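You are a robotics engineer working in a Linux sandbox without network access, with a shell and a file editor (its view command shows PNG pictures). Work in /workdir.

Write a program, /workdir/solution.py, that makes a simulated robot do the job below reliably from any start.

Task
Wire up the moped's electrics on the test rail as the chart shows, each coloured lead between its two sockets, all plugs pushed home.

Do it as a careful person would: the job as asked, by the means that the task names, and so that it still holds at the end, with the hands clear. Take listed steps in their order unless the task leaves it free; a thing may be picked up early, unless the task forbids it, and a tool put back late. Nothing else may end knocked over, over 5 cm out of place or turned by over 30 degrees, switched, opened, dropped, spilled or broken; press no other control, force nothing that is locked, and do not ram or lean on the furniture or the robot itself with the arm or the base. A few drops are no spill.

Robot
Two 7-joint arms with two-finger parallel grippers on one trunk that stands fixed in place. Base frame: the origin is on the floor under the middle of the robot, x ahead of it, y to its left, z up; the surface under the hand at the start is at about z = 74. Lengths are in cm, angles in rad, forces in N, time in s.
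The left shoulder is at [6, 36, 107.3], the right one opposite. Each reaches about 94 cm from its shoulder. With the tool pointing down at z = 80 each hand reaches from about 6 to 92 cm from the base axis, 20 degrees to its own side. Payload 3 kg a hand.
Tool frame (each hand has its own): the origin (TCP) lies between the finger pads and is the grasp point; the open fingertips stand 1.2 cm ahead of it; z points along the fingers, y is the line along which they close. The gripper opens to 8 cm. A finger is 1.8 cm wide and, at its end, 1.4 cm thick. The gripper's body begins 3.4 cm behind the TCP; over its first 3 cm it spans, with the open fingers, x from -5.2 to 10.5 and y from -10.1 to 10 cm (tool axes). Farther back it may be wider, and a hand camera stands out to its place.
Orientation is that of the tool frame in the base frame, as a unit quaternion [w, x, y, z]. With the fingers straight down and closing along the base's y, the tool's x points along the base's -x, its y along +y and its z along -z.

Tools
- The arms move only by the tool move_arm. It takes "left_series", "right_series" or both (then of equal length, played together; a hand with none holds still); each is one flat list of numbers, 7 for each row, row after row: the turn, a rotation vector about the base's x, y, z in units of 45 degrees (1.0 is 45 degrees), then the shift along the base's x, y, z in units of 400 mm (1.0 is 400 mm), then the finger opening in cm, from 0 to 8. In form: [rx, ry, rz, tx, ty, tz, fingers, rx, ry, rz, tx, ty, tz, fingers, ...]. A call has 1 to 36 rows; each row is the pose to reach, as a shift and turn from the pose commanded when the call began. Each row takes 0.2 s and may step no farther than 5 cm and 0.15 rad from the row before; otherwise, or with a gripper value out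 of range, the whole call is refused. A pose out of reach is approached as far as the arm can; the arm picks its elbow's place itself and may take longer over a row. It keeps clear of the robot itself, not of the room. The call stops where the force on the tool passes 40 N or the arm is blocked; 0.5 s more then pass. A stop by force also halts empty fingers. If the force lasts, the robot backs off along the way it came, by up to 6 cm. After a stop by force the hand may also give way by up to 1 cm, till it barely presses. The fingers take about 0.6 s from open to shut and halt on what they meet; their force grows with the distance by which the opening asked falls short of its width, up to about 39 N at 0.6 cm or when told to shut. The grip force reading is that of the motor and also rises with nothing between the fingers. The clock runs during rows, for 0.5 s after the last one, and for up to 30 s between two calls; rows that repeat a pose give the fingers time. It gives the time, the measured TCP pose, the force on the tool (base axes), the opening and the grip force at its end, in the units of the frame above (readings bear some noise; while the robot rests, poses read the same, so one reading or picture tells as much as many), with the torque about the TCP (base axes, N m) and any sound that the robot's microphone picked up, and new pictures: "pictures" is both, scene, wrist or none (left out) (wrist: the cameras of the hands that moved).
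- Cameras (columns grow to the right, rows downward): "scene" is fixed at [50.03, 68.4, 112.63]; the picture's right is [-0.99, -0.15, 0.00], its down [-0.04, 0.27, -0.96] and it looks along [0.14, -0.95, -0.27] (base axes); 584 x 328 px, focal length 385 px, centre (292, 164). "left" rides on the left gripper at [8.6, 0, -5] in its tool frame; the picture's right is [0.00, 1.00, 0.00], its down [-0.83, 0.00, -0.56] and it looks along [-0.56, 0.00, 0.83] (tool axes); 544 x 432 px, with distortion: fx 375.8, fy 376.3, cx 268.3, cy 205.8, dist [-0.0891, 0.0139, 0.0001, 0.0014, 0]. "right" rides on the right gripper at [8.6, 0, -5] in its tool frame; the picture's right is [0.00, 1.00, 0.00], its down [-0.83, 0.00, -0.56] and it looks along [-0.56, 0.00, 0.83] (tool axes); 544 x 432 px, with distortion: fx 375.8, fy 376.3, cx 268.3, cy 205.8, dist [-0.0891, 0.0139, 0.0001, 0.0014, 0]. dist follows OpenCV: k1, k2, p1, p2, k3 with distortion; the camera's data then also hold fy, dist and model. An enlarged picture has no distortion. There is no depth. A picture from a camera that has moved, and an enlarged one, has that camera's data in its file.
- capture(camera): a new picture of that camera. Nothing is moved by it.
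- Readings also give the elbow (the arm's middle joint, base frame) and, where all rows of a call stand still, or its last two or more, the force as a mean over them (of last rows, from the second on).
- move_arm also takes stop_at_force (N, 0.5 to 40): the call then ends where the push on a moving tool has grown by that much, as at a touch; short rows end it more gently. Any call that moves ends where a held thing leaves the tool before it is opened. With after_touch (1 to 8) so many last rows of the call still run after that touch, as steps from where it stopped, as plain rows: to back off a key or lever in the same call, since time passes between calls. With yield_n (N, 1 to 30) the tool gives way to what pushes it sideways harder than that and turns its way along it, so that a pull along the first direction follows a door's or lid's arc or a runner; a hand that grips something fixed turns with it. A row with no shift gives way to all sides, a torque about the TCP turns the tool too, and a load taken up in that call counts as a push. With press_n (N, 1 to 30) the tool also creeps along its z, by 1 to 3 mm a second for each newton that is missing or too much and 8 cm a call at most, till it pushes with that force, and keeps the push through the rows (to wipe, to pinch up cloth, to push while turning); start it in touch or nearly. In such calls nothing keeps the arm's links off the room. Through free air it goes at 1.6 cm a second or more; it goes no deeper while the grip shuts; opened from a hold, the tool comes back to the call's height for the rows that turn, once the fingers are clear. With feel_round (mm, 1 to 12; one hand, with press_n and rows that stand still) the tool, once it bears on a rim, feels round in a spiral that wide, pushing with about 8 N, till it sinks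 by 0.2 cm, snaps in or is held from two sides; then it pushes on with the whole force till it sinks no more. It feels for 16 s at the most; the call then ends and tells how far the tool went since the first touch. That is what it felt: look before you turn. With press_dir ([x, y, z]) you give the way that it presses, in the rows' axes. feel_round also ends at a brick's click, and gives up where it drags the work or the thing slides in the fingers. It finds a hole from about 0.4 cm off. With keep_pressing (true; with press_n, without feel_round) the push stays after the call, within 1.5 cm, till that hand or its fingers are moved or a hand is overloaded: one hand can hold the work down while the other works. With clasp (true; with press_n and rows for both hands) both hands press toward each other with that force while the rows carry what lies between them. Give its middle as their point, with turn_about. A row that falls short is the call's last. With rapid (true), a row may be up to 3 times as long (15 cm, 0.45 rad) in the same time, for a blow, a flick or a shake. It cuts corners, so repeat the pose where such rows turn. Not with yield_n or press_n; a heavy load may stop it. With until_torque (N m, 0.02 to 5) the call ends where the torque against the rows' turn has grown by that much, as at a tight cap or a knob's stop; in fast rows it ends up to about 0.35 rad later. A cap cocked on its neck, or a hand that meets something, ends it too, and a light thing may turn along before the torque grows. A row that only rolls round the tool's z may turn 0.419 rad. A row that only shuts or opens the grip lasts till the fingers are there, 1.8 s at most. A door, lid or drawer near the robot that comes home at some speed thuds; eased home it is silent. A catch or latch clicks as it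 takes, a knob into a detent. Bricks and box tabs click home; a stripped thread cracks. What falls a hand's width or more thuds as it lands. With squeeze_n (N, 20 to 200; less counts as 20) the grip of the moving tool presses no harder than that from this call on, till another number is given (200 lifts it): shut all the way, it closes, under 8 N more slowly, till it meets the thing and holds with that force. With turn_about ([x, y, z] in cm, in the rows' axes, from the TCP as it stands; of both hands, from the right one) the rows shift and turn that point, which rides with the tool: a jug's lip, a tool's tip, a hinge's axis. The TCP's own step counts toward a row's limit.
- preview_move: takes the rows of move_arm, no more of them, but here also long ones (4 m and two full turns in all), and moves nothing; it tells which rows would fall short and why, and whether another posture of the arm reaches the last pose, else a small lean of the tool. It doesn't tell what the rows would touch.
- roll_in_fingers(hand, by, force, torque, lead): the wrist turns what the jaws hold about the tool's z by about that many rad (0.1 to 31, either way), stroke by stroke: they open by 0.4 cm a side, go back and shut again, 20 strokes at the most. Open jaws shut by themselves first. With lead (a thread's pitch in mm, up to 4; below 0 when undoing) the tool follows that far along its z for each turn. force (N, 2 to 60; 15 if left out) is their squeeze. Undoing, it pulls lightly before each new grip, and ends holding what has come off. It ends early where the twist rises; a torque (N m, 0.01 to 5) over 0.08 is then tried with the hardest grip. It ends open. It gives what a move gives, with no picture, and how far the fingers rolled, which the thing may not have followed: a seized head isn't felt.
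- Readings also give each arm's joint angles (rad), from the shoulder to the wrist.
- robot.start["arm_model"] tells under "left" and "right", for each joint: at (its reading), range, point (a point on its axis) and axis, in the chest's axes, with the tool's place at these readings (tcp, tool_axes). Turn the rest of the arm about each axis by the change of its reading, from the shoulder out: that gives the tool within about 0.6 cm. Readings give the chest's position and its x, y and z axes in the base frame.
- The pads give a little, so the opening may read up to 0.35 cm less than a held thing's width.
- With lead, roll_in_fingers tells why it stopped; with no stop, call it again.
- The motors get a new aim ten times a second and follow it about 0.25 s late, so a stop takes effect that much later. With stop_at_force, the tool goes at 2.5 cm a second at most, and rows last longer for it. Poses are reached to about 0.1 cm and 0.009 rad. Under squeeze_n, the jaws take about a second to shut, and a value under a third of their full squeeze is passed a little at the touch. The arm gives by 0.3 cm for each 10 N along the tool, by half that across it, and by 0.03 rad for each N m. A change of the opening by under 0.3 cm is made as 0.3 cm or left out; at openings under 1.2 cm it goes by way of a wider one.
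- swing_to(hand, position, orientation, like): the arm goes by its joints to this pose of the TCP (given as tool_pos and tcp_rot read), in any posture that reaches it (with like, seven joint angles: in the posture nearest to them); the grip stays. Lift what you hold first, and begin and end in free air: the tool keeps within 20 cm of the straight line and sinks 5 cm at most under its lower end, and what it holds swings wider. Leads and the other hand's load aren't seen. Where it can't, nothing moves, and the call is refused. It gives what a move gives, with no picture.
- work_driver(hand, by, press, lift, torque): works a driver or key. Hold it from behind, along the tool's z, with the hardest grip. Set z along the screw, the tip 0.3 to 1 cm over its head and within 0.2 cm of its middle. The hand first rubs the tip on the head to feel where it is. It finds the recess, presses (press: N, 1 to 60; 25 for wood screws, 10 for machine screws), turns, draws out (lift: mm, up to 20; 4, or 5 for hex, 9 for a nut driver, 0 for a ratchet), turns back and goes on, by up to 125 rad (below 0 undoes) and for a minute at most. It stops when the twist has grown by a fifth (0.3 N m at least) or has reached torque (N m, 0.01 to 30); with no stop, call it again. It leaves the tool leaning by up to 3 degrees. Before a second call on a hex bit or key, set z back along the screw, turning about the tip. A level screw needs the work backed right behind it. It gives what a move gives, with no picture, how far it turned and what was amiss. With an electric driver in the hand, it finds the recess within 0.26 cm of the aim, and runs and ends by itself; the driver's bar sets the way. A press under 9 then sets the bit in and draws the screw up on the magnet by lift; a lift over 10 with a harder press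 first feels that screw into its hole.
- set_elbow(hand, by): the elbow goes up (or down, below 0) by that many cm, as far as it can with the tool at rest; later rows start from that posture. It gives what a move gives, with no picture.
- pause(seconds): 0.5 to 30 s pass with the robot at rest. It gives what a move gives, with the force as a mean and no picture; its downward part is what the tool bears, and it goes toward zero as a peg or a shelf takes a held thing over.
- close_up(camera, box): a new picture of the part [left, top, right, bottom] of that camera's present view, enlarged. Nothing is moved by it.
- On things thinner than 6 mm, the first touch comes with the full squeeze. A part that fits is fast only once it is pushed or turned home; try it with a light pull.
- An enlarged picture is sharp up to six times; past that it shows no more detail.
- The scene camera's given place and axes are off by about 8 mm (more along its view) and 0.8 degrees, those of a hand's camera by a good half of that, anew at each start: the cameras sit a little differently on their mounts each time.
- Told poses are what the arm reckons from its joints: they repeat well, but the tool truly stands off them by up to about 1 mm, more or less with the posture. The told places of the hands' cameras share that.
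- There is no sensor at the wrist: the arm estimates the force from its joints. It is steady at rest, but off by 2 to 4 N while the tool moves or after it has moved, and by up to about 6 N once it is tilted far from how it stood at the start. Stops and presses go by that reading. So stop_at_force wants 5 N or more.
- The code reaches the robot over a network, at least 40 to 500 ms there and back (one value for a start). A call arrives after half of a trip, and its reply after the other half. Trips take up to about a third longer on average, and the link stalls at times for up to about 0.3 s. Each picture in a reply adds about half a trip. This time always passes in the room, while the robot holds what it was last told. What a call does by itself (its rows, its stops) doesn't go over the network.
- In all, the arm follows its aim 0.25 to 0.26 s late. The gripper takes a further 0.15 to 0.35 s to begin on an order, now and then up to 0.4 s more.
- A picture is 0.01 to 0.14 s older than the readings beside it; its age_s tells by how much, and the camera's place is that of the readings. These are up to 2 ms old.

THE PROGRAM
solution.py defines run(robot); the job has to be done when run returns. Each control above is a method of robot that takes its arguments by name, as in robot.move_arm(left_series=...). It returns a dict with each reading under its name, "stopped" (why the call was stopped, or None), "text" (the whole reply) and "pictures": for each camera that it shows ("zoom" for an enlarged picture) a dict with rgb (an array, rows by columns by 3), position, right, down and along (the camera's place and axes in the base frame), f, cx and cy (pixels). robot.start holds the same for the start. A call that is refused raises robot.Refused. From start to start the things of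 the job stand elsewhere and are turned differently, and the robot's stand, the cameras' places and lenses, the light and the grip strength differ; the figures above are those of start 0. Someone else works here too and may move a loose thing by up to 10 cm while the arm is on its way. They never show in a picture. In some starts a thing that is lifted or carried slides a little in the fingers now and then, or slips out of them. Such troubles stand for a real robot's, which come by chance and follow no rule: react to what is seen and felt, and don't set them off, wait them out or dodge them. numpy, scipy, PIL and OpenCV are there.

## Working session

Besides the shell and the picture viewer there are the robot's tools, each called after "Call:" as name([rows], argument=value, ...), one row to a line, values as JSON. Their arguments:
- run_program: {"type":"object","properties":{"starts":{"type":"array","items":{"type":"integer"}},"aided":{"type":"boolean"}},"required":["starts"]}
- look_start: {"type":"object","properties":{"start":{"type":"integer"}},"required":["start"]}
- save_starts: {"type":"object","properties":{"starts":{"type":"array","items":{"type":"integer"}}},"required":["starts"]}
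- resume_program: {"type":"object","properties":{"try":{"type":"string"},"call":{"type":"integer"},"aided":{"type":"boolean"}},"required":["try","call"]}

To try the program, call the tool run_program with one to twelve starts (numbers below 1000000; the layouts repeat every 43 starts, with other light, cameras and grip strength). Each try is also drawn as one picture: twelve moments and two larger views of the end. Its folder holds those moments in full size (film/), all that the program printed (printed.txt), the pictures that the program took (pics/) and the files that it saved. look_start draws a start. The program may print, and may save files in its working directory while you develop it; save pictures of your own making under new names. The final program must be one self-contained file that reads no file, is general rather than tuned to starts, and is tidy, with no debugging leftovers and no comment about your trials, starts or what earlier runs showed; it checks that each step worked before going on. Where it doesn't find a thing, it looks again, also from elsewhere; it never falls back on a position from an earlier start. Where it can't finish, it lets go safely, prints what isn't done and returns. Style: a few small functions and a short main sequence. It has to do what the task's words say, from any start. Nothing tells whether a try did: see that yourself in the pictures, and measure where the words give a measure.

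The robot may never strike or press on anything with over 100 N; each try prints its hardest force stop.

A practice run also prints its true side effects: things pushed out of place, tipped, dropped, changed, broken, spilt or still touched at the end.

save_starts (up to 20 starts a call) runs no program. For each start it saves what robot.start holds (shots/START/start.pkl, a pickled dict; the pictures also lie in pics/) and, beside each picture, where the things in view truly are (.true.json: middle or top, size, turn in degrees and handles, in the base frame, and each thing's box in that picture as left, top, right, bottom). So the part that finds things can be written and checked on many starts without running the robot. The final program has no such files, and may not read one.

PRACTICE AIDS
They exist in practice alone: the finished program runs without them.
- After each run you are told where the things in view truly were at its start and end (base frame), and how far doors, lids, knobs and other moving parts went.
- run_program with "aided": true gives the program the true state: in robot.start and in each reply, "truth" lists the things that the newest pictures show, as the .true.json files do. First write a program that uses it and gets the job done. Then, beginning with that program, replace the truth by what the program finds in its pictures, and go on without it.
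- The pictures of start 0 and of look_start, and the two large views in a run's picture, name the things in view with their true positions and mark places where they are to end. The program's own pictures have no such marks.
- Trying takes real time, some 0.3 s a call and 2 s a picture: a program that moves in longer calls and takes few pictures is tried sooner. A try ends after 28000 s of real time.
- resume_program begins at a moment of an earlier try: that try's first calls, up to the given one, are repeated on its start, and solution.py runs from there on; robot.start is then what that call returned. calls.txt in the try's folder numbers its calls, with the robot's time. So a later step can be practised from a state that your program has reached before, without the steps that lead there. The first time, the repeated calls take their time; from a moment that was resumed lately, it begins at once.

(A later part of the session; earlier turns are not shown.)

View /workdir/runs/034_start2001/film.png

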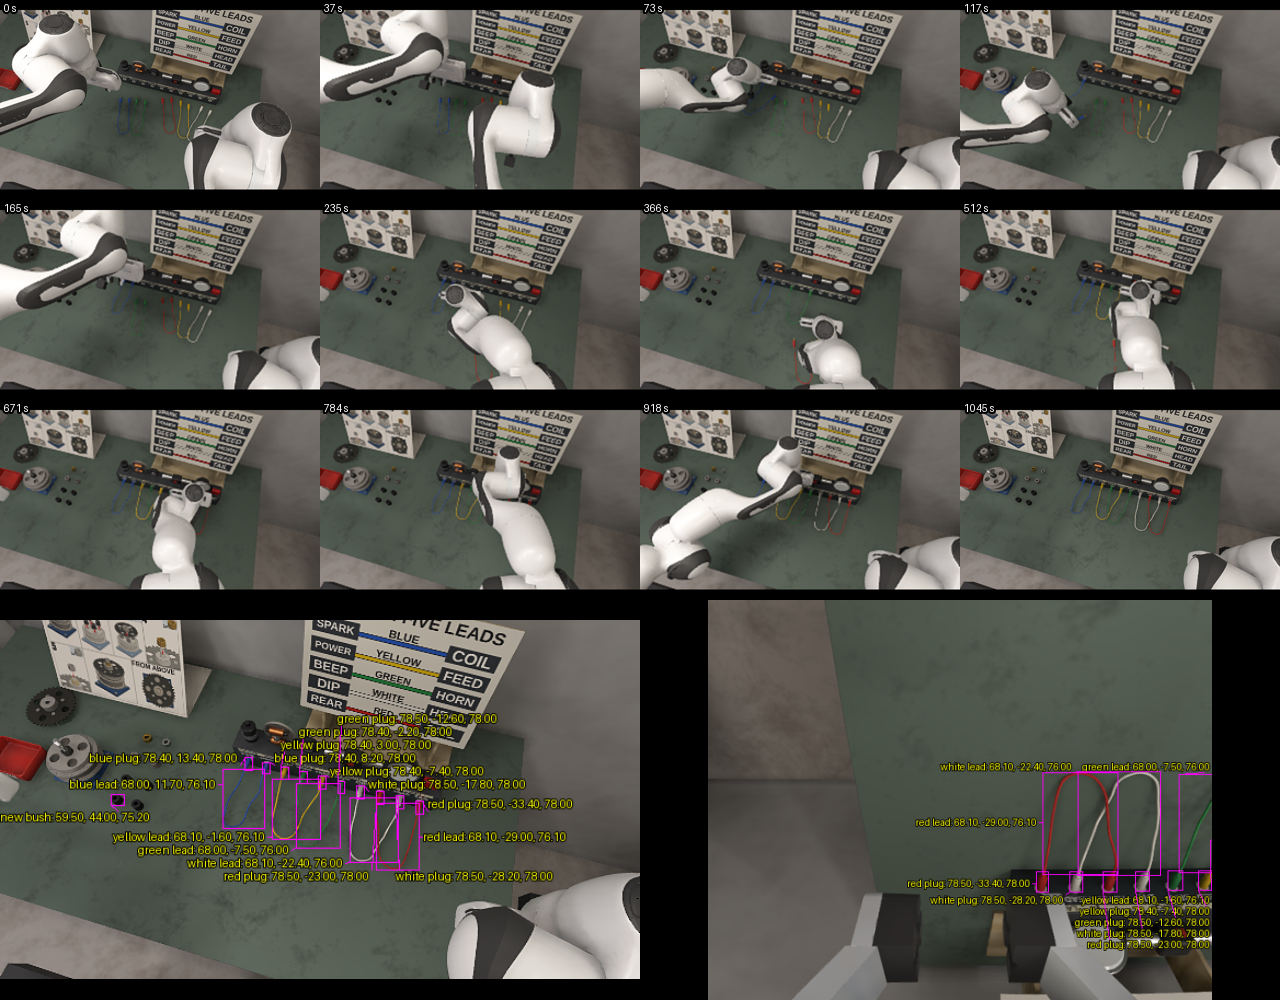

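View /workdir/runs/034_start2011/film.png

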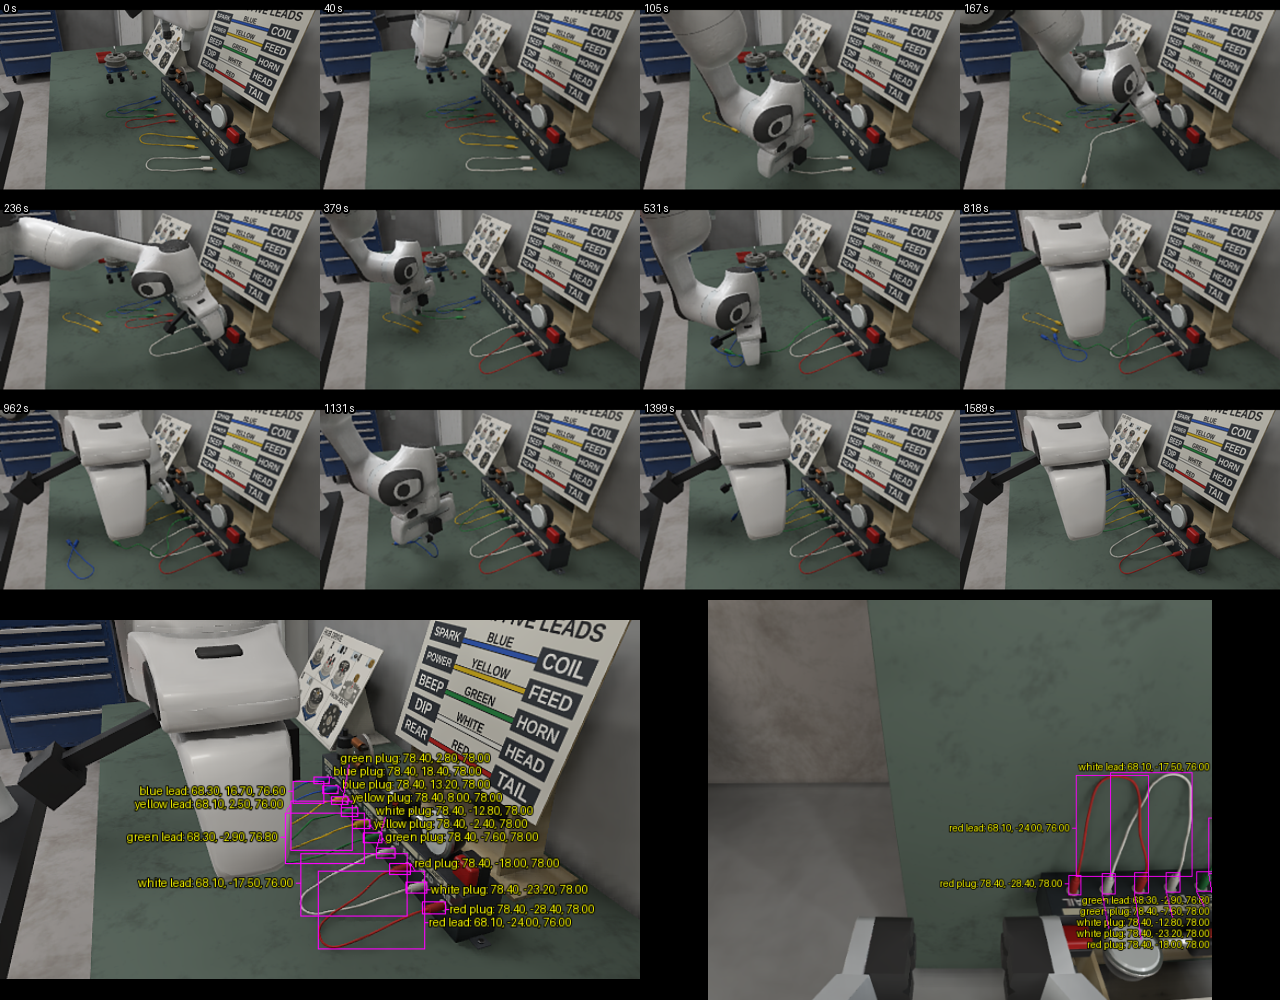

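```bash
cd /workdir && sed -n 1,520p solution.py
```

```text
"""Wires the moped's test rail: five leads, ten plugs, each pushed home into the socket that the chart gives it.

The hands' cameras are first calibrated on the rail's sockets. Then, step by step, the bench is looked over and either
a plug is put in, or a lead is towed to free ground because it is in the way or its plug cannot be taken cleanly.
"""
from collections import Counter
from contextlib import contextmanager, suppress

import cv2
import numpy as np
from scipy.ndimage import map_coordinates
from scipy.optimize import least_squares
from scipy.spatial.transform import Rotation

# The rail's sockets from left to right, and the wiring chart.
SOCKETS = ["COIL", "SPARK", "POWER", "HORN", "FEED", "BEEP", "DIP", "REAR", "HEAD", "TAIL"]
CHART = {"green": ("BEEP", "HORN"), "white": ("DIP", "HEAD"), "blue": ("SPARK", "COIL"),
         "yellow": ("POWER", "FEED"), "red": ("REAR", "TAIL")}
WIRING = {colour: sorted(SOCKETS.index(name) for name in names) for colour, names in CHART.items()}
COLOURS = {socket: colour for colour, sockets in WIRING.items() for socket in sockets}

# Tints against the bench top: log(red / green), log(blue / green). White is told by its brightness.
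TINTS = {"blue": (-0.38, 0.77), "green": (-0.71, -0.45), "red": (1.29, 0.03), "yellow": (0.31, -1.33)}

# The work, in cm.
TABLE_Z = 74.0
SOCKET_Z, SOCKET_PITCH, RING_RADIUS = TABLE_Z + 4.0, 5.2, 0.95
BODY_RADIUS, BODY_HALF, PIN_LENGTH, SLEEVE_LENGTH = 0.64, 1.3, 1.3, 0.8
LYING_Z = TABLE_Z + BODY_RADIUS
LEAD_LENGTH, LOOP_DEPTH = 40, 21  # from plug to plug; how far out from the rail a plugged-in lead lies

# The hand, in cm in the tool frame.
CAMERA_AT, CAMERA_ALONG = np.array([8.6, 0, -5]), np.array([-0.56, 0, 0.83])
HAND_CORNERS = np.array([[x, side * y, z] for side in (1, -1) for x, y, z in
                         [(-2.2, 10.2, -3.4), (2.2, 10.2, -3.4), (-5.3, 4, -4.5), (10.5, 4.5, -4), (8, 7, -25)]])
FINGER_THICKNESS = 1.4
SHOULDERS = np.array([[6, 36, 107.3], [6, -36, 107.3]])  # base frame
LEAST_REACH, EASY_REACH = 33, 46  # in plan from a shoulder: to a cable, and to a plug
FINGER_ROW, FINGER_BOX = 315, [150, 240, 390, 432]  # where the fingers show in a hand's picture
MIDDLE_BOX = [132, 98, 404, 314]

# How the hand works.
TILT = np.radians(22)  # with a plug: keeps the gripper off the rail, and its camera off the bench
GRIP_Z, GRIP_BACK = TABLE_Z + 1.45, 0.5  # the TCP at a plug: its height, and how far behind the body's middle
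PINCH_Z, CARRY_Z, SAFE_Z = TABLE_Z + 1.2, TABLE_Z + 8, TABLE_Z + 18
OPENING, PUSH_FORCE = 2.4, 28
EASY_POSTURE = [0, -0.4, 0, 2.4, 0, 1.1, 0]  # the joint angles of a parked arm, roughly
POSTURE_LEEWAY = [1.1, np.pi, 1.1, np.pi, 1.9, 1.2, np.pi]
HOME_GAP = 0.09  # at most, between a plug's body and the rail
MOST_STEPS = 80
UP = np.array([0.0, 0.0, 1.0])


class Trouble(Exception):
    """A step did not work out."""


def heading(yaw):
    return np.array([np.cos(yaw), np.sin(yaw), 0.0])


def hand_turn(yaw, tilt):
    """Fingers down, then tipped toward the heading yaw by tilt; the camera is behind them."""
    return Rotation.from_euler("z", yaw) * Rotation.from_euler("y", np.pi - tilt)


def wrap(angle):
    return (angle + np.pi) % (2 * np.pi) - np.pi


def at_height(point, z):
    return np.array([point[0], point[1], z])


def apart(a, b):
    """The distance in plan."""
    return np.linalg.norm((a - b)[..., :2], axis=-1)


def at_most(shift, length):
    return shift * length / max(np.linalg.norm(shift), length)


# ---------------------------------------------------------------- cameras and arms

class View:
    """A picture with its camera; mount is the camera's shift and turn from its told place."""

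    def __init__(self, picture, mount=np.zeros(6)):
        self.picture, self.rgb = picture, picture["rgb"]
        axes = np.array([picture["right"], picture["down"], picture["along"]], float).T
        self.eye = np.array(picture["position"], float) + axes @ mount[:3]
        self.axes = axes @ Rotation.from_rotvec(mount[3:]).as_matrix()
        self.focal = np.array([picture["f"], picture.get("fy", picture["f"])])
        self.centre = np.array([picture["cx"], picture["cy"]]) - 0.5
        self.dist = np.array(picture.get("dist", np.zeros(5)), float)

    def depth(self, points):
        return (np.asarray(points) - self.eye) @ self.axes[:, 2]

    def pixels(self, points):
        local = (np.asarray(points) - self.eye) @ self.axes
        flat = np.clip(local[..., :2] / np.maximum(local[..., 2:], 0.1), -1.3, 1.3)
        x, y = flat[..., 0], flat[..., 1]
        r2, (k1, k2, p1, p2, k3) = x * x + y * y, self.dist
        gain = 1 + r2 * (k1 + r2 * (k2 + r2 * k3))
        bent = np.stack([x * gain + 2 * p1 * x * y + p2 * (r2 + 2 * x * x),
                         y * gain + 2 * p2 * x * y + p1 * (r2 + 2 * y * y)], -1)
        return bent * self.focal + self.centre

    def shows(self, points, margin=0):
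        pixels = self.pixels(points)
        return np.all((pixels >= margin) & (pixels <= np.array(self.rgb.shape[1::-1]) - 1 - margin), -1)

    def on_plane(self, pixels, z):
        """The points at height z that are seen at these pixels."""
        matrix = np.array([[self.focal[0], 0, self.centre[0]], [0, self.focal[1], self.centre[1]], [0, 0, 1]])
        flat = cv2.undistortPoints(np.array(pixels, float).reshape(-1, 1, 2), matrix, self.dist).reshape(-1, 2)
        rays = np.c_[flat, np.ones(len(flat))] @ self.axes.T
        return self.eye + rays * ((z - self.eye[2]) / np.minimum(rays[:, 2:], -1e-3))


class Arm:
    """One arm with its camera. aim and aim_turn are the pose that it was last told."""

    def __init__(self, robot, side):
        self.robot, self.side, self.sign = robot, side, 1 if side == "left" else -1
        self.mount, self.rail, self.opening = np.zeros(6), None, 8.0
        self.read(robot.start)
        self.aim, self.aim_turn = self.position, self.turn

    def read(self, reply):
        w, x, y, z = reply[self.side + "_tcp_rot"]
        self.position, self.turn = np.array(reply[self.side + "_tool_pos"]), Rotation.from_quat([x, y, z, w])
        self.force, self.width = np.array(reply[self.side + "_force"]), reply[self.side + "_grip_width"]
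        self.stopped, self.snapped = reply["stopped"], "snap" in reply["text"]
        self.strain = np.max(np.abs(np.subtract(reply[self.side + "_joint angles"], EASY_POSTURE)) / POSTURE_LEEWAY)

    def series(self, poses, step=None):
        """The rows of move_arm through these poses (position, turn); without step, one long row for each."""
        rows, here, facing = [], self.aim, self.aim_turn
        for position, turn in poses:
            twist = (turn * facing.inv()).as_rotvec()
            count = int(max(np.linalg.norm(position - here) / step, np.linalg.norm(twist) / 0.14)) + 1 if step else 1
            for part in np.arange(1, count + 1) / count:
                turned = Rotation.from_rotvec(twist * part) * facing * self.aim_turn.inv()
                shift = here + (position - here) * part - self.aim
                rows += [*(turned.as_rotvec() / (np.pi / 4)), *(shift / 40), self.opening]
            here, facing = position, turn
        return [float(value) for value in rows]

    def reaches(self, poses):
        reply = self.robot.preview_move(**{self.side + "_series": self.series(poses)})
        return "fall short" not in reply["text"]

    def move(self, position=None, turn=None, opening=None, step=4.0, **options):
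        """Goes straight to the pose; tells whether it got there without a stop."""
        pose = (self.aim if position is None else np.array(position, float), self.aim_turn if turn is None else turn)
        self.opening = self.opening if opening is None else opening
        while True:
            rows = self.series([pose], step)
            self.read(self.robot.move_arm(**{self.side + "_series": rows[:7 * 36]}, **options))
            last = np.array(rows[:7 * 36][-7:])
            if self.stopped:
                self.aim, self.aim_turn = self.position, self.turn
                return False
            self.aim = self.aim + 40 * last[3:6]
            self.aim_turn = Rotation.from_rotvec(last[:3] * np.pi / 4) * self.aim_turn
            if len(rows) <= 7 * 36:
                return True

    def travel(self, position, turn=None, opening=None, step=4.0, slack=1.5, **options):
        """A move that has to arrive, to within slack."""
        arrived = self.move(position, turn, opening, step, **options)
        miss, twist = self.position - self.aim, (self.turn * self.aim_turn.inv()).as_rotvec()
        self.aim = self.aim + miss * (0.4 if np.linalg.norm(miss) < 0.2 else 1)
        self.aim_turn = Rotation.from_rotvec(twist * (0.4 if np.linalg.norm(twist) < 0.012 else 1)) * self.aim_turn
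        if not arrived or max(np.linalg.norm(miss), 10 * np.linalg.norm(twist)) > slack:
            raise Trouble(f"the {self.side} hand did not get to its place ({self.stopped or 'it fell short'})")

    def swing(self, position, turn):
        """Goes to the pose by the joints, and so into an easy posture."""
        with suppress(self.robot.Refused):
            self.read(self.robot.swing_to(hand=self.side, position=position.tolist(), like=EASY_POSTURE,
                                          orientation=np.roll(turn.as_quat(), 1).tolist()))
            self.aim, self.aim_turn = self.position, self.turn

    def press(self):
        """Pushes toward the rail firmly, then takes most of the push off; tells whether something snapped in.

        The arm sags and swerves under this load, so it aims a little upward and toward its own shoulder's side.
        """
        way = self.rail.inward + 0.22 * UP + (self.sign * SHOULDERS[0, 1] - self.position[1]) / 180 * self.rail.leftward
        way, rows = way / np.linalg.norm(way), self.series([(self.aim, self.aim_turn)] * 10)
        self.read(self.robot.move_arm(**{self.side + "_series": rows}, press_n=PUSH_FORCE, press_dir=way.tolist()))
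        self.aim, self.aim_turn, snapped = self.position, self.turn, self.snapped
        if not self.stopped:
            self.move(self.aim - 0.6 * way)
        return snapped

    def look(self, box=None):
        if box is None:
            return View(self.robot.capture(camera=self.side)["pictures"][self.side], self.mount)
        return View(self.robot.close_up(camera=self.side, box=box)["pictures"]["zoom"], self.mount)

    def look_at(self, point, distance, yaw, tilt, box=None):
        """Takes a picture with the point in its middle."""
        turn = hand_turn(yaw, tilt)
        self.travel(point - turn.apply(CAMERA_AT + distance * CAMERA_ALONG), turn, OPENING, slack=20)
        return self.look(box)

    def let_go(self):
        """Opens and rises gently. If a cable holds the hand, it gives way to the pull and opens wider to shed it."""
        for opening in (4.5, 6.0, 8.0, 4.5, 1.5):
            if self.position[2] > SAFE_Z - 1:
                return
            low = self.aim
            self.move(opening=opening)
            if not self.move(at_height(low, SAFE_Z), stop_at_force=12):
                self.move((low + self.aim) / 2 + at_most(0.5 * at_height(self.force, 0), 5), stop_at_force=12)

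    def shed(self):
        """Lowers a lead that hangs on a finger to the bench, and rolls the hand both ways so that it slides off."""
        turn = hand_turn(self.rail.yaw, 0)
        self.travel(self.rail.place(27, 5 * self.sign, self.position[2]), turn)
        self.travel(at_height(self.aim, TABLE_Z + 12), opening=8.0, step=2)
        for roll in np.radians([70, -70, 0]):
            self.move(turn=Rotation.from_rotvec(roll * self.rail.inward) * turn, stop_at_force=15)

    def park(self):
        """Goes aside, and there untwists the arm if its joints have wandered."""
        place, turn = np.array([46.0, 46.0 * self.sign, 108.0]), hand_turn(0, 0)
        if np.linalg.norm(self.position - place) > 1:
            if self.position[2] < SAFE_Z - 1:
                self.travel(at_height(self.aim, SAFE_Z), slack=np.inf)
            self.travel(place, turn, slack=np.inf)
        if self.strain > 0.45 or np.linalg.norm(self.position - place) > 1:
            self.swing(place, turn)


def arm_for(arms, poses):
    """The nearer arm that reaches the poses, or None; the other one is parked."""
    y = np.mean([position[1] for position, _ in (poses[0], poses[-1])])
    near, far = sorted(arms, key=lambda arm: -arm.sign * y)
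    for arm, other in [(near, far), (far, near)]:
        other.park()
        if arm.strain > 1:
            arm.swing(arm.aim, arm.aim_turn)
        if arm.reaches(poses):
            return arm
    return None


# ---------------------------------------------------------------- the rail

class Rail:
    """The row of sockets: its middle, and the heading in which plugs go in."""

    def __init__(self, middle, yaw):
        self.middle, self.yaw = np.array(middle, float), yaw
        self.inward, self.leftward = heading(yaw), heading(yaw + np.pi / 2)
        self.sockets = self.middle + np.outer(4.5 - np.arange(10), self.leftward) * SOCKET_PITCH

    def place(self, out, left, z):
        """The point so far out from the face and so far left of the middle, at height z."""
        return (self.middle - out * self.inward + left * self.leftward) * [1, 1, 0] + z * UP

    def out(self, points):
        return (self.middle - points) @ self.inward

    def left(self, points):
        return (points - self.middle) @ self.leftward


def find_rings(view):
    """The middles (pixels) of the light rings round free sockets."""
    grey = cv2.GaussianBlur(view.rgb.astype(np.float32).mean(2), (0, 0), 0.7)
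    grey = cv2.resize(grey, None, fx=2, fy=2, interpolation=cv2.INTER_CUBIC)
    found = []
    for level in np.geomspace(25, 200, 14):
        outlines, family = cv2.findContours((grey > level).astype(np.uint8), cv2.RETR_CCOMP, cv2.CHAIN_APPROX_NONE)
        for outline, (_, _, child, parent) in zip(outlines, family[0] if outlines else []):
            if parent >= 0 or child < 0 or not 40 < len(outline) < 900:
                continue
            centre, size, angle = cv2.fitEllipse(outline)
            c, s = np.cos(np.radians(angle)), np.sin(np.radians(angle))
            to_unit = np.array([[c, -s], [s, c]]) * 2 / np.maximum(size, 1)
            rim = np.linalg.norm((outline[:, 0] - centre) @ to_unit, axis=1)
            holes = [outlines[k][:, 0] for k in np.flatnonzero(family[0][:, 3] == family[0][child, 3])]
            hole = np.linalg.norm((max(holes, key=len) - centre) @ to_unit, axis=1)
            pixel = (np.array(centre) - 0.5) / 2
            width = max(size) / 4 * view.depth(view.on_plane(pixel, SOCKET_Z)[0]) / view.focal[0]
            if rim.std() < 0.012 + 0.6 / min(size) and hole.max() < 0.62 and hole.std() < 0.09 \
                    and 0.75 < width / RING_RADIUS < 1.4:
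                found.append(pixel)
    rings = []
    for pixel in found:
        same = [other for other in found if np.hypot(*(other - pixel)) < 2.5]
        if len(same) > 1 and all(np.hypot(*(ring - pixel)) > 5 for ring in rings):
            rings.append(np.median(same, axis=0))
    return np.array(rings).reshape(-1, 2)


def rail_through(points):
    """The rail whose sockets best match these points, or None unless both end sockets are among them."""
    best, most = None, 6
    for first in points:
        for last in points:
            span = first - last
            if span[1] > 0 and abs(np.linalg.norm(span) / (9 * SOCKET_PITCH) - 1) < 0.05:
                row = first - np.outer(np.arange(10) / 9, span)
                count = np.sum(np.linalg.norm(row[:, None] - points, axis=2).min(1) < 0.7)
                if count > most:
                    best, most = Rail((first + last) / 2, np.arctan2(-span[0], span[1])), count
    return best


def match_rings(view, rail, within):
    """Pairs (socket number, pixel) for the rings seen within so many cm of a socket."""
    pairs = []
    for pixel in find_rings(view):
        gaps = np.linalg.norm(view.pixels(rail.sockets) - pixel, axis=1) * view.depth(rail.sockets) / view.focal[0]
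        if gaps.min() < within:
            pairs.append((int(gaps.argmin()), pixel))
    return pairs


def calibrate(views, rail):
    """Fits the rail and the camera's mount to the rings in these views; in each, the arm may stand a little off."""
    seen = [(view, match_rings(view, rail, 1.5)) for view in views]
    seen = [(view, [k for k, _ in pairs], np.array([p for _, p in pairs])) for view, pairs in seen if len(pairs) > 1]

    def unpacked(x):
        return Rail(at_height(x, SOCKET_Z), x[2]), x[3:9], x[9:].reshape(-1, 3)

    def misses(x):
        fitted, mount, offsets = unpacked(x)
        rings = [(View(view.picture, mount).pixels(fitted.sockets[ks] + offset) - pixels).ravel() / 0.2
                 for (view, ks, pixels), offset in zip(seen, offsets)]
        return np.concatenate(rings + [mount[:3] / 0.45, mount[3:] / 0.008, offsets.ravel() / 0.04])

    guess = np.r_[rail.middle[:2], rail.yaw, np.zeros(6 + 3 * len(seen))]
    return unpacked(least_squares(misses, guess, loss="soft_l1", f_scale=3, x_scale="jac").x)[:2]


def find_rail(arm):
    """Looks for the row of sockets, from one place after another."""
    points = np.zeros((0, 3))
    for x, y, z in [(76, 0, 48), (76, 15, 38), (76, -15, 38), (70, 0, 55), (84, 0, 50)]:
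        view = arm.look_at(np.array([x, y, SOCKET_Z]), z, 0, np.radians(20))
        for part in [view, arm.look([0, 100, 290, 330]), arm.look([254, 100, 544, 330])]:
            rings = find_rings(part)
            points = np.r_[points, part.on_plane(rings, SOCKET_Z)] if len(rings) else points
            rail = rail_through(points)
            if rail is not None:
                return rail
    raise Trouble("the rail's sockets were not found")


def survey(arm, rail):
    """Views this arm's half of the rail from several sides, and calibrates its camera on it."""
    stations, views = [(0, 30, 0, 20), (4, 24, -35, 20), (8, 27, 0, -5), (14, 24, 35, 20), (14, 20, 0, 25)], []
    for farther in (0, 4, -3):
        views += [arm.look_at(rail.place(0, left * arm.sign, SOCKET_Z), distance + farther,
                              rail.yaw + np.radians(yaw) * arm.sign, np.radians(tilt))
                  for left, distance, yaw, tilt in stations]
        if sum(len(match_rings(view, rail, 1.5)) > 1 for view in views) >= 4:
            arm.rail, arm.mount = calibrate(views, rail)
            return
    raise Trouble(f"the {arm.side} camera does not show the sockets well enough")


# ---------------------------------------------------------------- plugs in pictures

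class Plug:
    """A lying plug: the middle of its body, the way that its pin points, and how well it matches its picture."""

    def __init__(self, colour, centre, yaw):
        self.colour, self.centre, self.yaw, self.match = colour, np.array(centre), yaw, 0.0
        self.axis, self.side = heading(yaw), heading(yaw + np.pi / 2)

    def at(self, along):
        return self.centre + along * self.axis

    def circle(self, along, radius):
        angles = np.linspace(0, 2 * np.pi, 24, endpoint=False)[:, None]
        return self.at(along) + radius * (np.cos(angles) * self.side + np.sin(angles) * UP)

    def outside(self, view, pixels, rear, front):
        """How many pixels these lie outside the outline of the part between two circles (along, radius)."""
        corners = view.pixels(np.r_[self.circle(*rear), self.circle(*front)])
        hull = corners[cv2.convexHull(corners.astype(np.float32), returnPoints=False)[:, 0]]
        edges = np.roll(hull, -1, 0) - hull
        normals = np.c_[edges[:, 1], -edges[:, 0]] / np.linalg.norm(edges, axis=1, keepdims=True)
        return (pixels @ normals.T - (hull * normals).sum(1)).max(1)


def colour_shares(view, rail):
    """For each lead's colour, a picture of how much of each pixel has it (0 to 1)."""
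    out, left = np.mgrid[1:45:0.5, -35:35:0.5].reshape(2, -1, 1)
    points = rail.place(out, left, TABLE_Z)
    columns, rows = view.pixels(points[view.shows(points)]).round().astype(int).T
    bench = np.median(view.rgb[rows, columns], axis=0).astype(np.float32) + 3
    ratio = (cv2.GaussianBlur(view.rgb.astype(np.float32), (0, 0), 0.8) + 3) / bench
    tint = np.log(ratio[..., ::2] / ratio[..., 1:2])
    shares = {}
    for colour, (a, b) in TINTS.items():
        along = (tint[..., 0] * a + tint[..., 1] * b) / (a * a + b * b)
        across = np.abs(tint[..., 0] * b - tint[..., 1] * a) / (a * a + b * b)
        shares[colour] = np.clip((along - 0.15) / 0.7, 0, 1) * (across < 0.55 * along)
    light = ratio.min(2)
    around = cv2.medianBlur(np.clip(light[::4, ::4] * 80, 0, 255).astype(np.uint8), 31) / 80
    around = np.maximum(cv2.resize(around, light.shape[::-1]), 0.6)
    shares["white"] = np.clip((light / around - 1.15) / 0.6, 0, 1) * (np.linalg.norm(tint - 0.08, axis=2) < 0.3)
    return {colour: share.astype(np.float32) for colour, share in shares.items()}


def hangs_on_hand(view, rail):
    """Whether a lead dangles from the fingers: so near the camera, its cable shows as thick as a plug on the bench."""
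    shares = colour_shares(view, rail).values()
    thick = [cv2.erode((share > 0.25).astype(np.uint8), np.ones((7, 7))) for share in shares]
    return max(mask[FINGER_ROW - 115:FINGER_ROW - 25, 170:370].any(1).mean() for mask in thick) > 0.7


def fit_lying_plug(view, shares, guess):
    """Fits the outline of a plug that lies on the bench to its colour in a picture."""
    scale = view.focal[0] / view.depth(guess.centre)
    stride = int(scale / 14) + 1
    pixels = np.mgrid[:view.rgb.shape[1]:stride, :view.rgb.shape[0]:stride].reshape(2, -1).T
    pixels = pixels[np.abs(pixels - view.pixels(guess.centre)).max(1) < 4 * scale]
    pixels = pixels[guess.outside(view, pixels, (-2.4, 1.15), (2.0, 1.15)) < 0]
    there = {colour: share[pixels[:, 1], pixels[:, 0]] for colour, share in shares.items()}
    seen = there.pop(guess.colour)
    uncovered = np.max(list(there.values()), 0) < np.maximum(seen, 0.25)
    pixels, seen = pixels[uncovered], seen[uncovered]
    parts = [((-BODY_HALF, BODY_RADIUS), (BODY_HALF, BODY_RADIUS)),
             ((-BODY_HALF - SLEEVE_LENGTH, 0.28), (-BODY_HALF, 0.38)), ((-3.2, 0.19), (-BODY_HALF, 0.19))]

    def posed(x):
        return Plug(guess.colour, at_height(guess.centre[:2] + x[:2], LYING_Z), wrap(guess.yaw + x[2]))

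    def drawn(plug):
        outside = np.min([plug.outside(view, pixels, *part) for part in parts], 0)
        return 0.5 - 0.5 * np.tanh(outside / (0.7 + 0.02 * scale))

    if len(seen) < 50:
        return posed(np.zeros(3))
    plug = posed(least_squares(lambda x: drawn(posed(x)) - seen, np.zeros(3),
                               x_scale=0.2, xtol=1e-3, ftol=1e-3, max_nfev=20).x)
    plug.match = 1 - np.abs(drawn(plug) - seen).sum() / max(drawn(plug).sum(), 1)
    return plug


def find_circle(view, rail, centres, radius, degrees, colour_weight=0):
    """Of these centres, the one whose circle, facing out from the rail, is best outlined on black at these angles."""
    smooth = cv2.GaussianBlur(view.rgb.astype(np.float32), (0, 0), 1.5)
    light = np.log(smooth.max(2) + colour_weight * np.ptp(smooth, axis=2) + 5)
    spokes = np.outer(np.cos(np.radians(degrees)), rail.leftward) + np.outer(np.sin(np.radians(degrees)), UP)
    inner, outer = [map_coordinates(light, view.pixels(centres[:, None] + r * spokes).T[::-1], order=1, mode="nearest")
                    for r in (radius - 0.04, radius + 0.04)]
    scores = np.tanh((inner - outer) / 0.4).mean(0)
    return centres[scores.argmax()], scores.max()


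def find_hole(view, rail, socket, degrees):
    """Where this picture shows the socket, by the edge of its ring."""
    shifts = np.mgrid[-0.4:0.41:0.02, -0.4:0.41:0.02].reshape(2, -1).T @ [rail.leftward, UP]
    hole, score = find_circle(view, rail, rail.sockets[socket] + shifts, RING_RADIUS, degrees)
    return hole if score > 0.8 else rail.sockets[socket]


def find_gap(view, rail, colour, socket):
    """How far the plug in this socket stands out from home, by its shoulder; None if no such plug is there."""
    hole, outs = find_hole(view, rail, socket, np.arange(-10, 191, 10)), np.arange(1.2, 4.6, 0.02)
    flanks = hole - outs[:, None, None] * rail.inward + np.outer([0.5, -0.5], rail.leftward) - 0.3 * UP
    share = map_coordinates(colour_shares(view, rail)[colour], view.pixels(flanks).T[::-1], order=1).mean(0)
    if share[outs < 2 * BODY_HALF].mean() < 0.2:
        return None
    return outs[np.cumsum(share - 0.5 * share[outs < 2 * BODY_HALF].mean()).argmax()] - 2 * BODY_HALF


def find_rear(view, rail, expected):
    """The middle of a held plug's rear rim, which faces the camera, and how well it shows."""
    ray = (expected - view.eye) / np.linalg.norm(expected - view.eye)
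    shifts = np.mgrid[-0.8:0.81:0.1, -0.36:0.37:0.02, -0.7:0.71:0.02].reshape(3, -1).T @ [ray, rail.leftward, UP]
    return find_circle(view, rail, expected + shifts, BODY_RADIUS, np.r_[-60:21:10, 160:241:10], colour_weight=2)


def find_front(view, rail, rear):
    """The middle of a held plug's front rim, whose top shows beyond the rear one."""
    pitches = np.radians(np.arange(-7, 25, 0.25))[:, None]
    fronts = rear + 2 * BODY_HALF * (np.cos(pitches) * rail.inward + np.sin(pitches) * UP)
    fronts = fronts[view.pixels(fronts + BODY_RADIUS * UP)[:, 1] > view.pixels(rear + BODY_RADIUS * UP)[1] + 7]
    front, score = find_circle(view, rail, fronts, BODY_RADIUS, np.arange(50, 131, 10))
    return front if score > 0.6 else rear + 2 * BODY_HALF * rail.inward


# ---------------------------------------------------------------- the leads on the bench

CELL = 0.15


def grown(mask, by):
    size = 2 * round(by / CELL) + 1
    return cv2.dilate(mask.astype(np.uint8), cv2.getStructuringElement(cv2.MORPH_ELLIPSE, (size, size))) > 0


def pieces(mask):
    return cv2.connectedComponents(mask.astype(np.uint8))[0] - 1


def without_specks(mask):
    _, labels, stats, _ = cv2.connectedComponentsWithStats(mask.astype(np.uint8))
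    return mask & (stats[:, cv2.CC_STAT_AREA] * CELL ** 2 > 1.1)[labels]


class Bench:
    """A plan of the leads in front of the rail; each cell is taken from the picture that sees it most from above."""

    def __init__(self, views, rail, filled):
```

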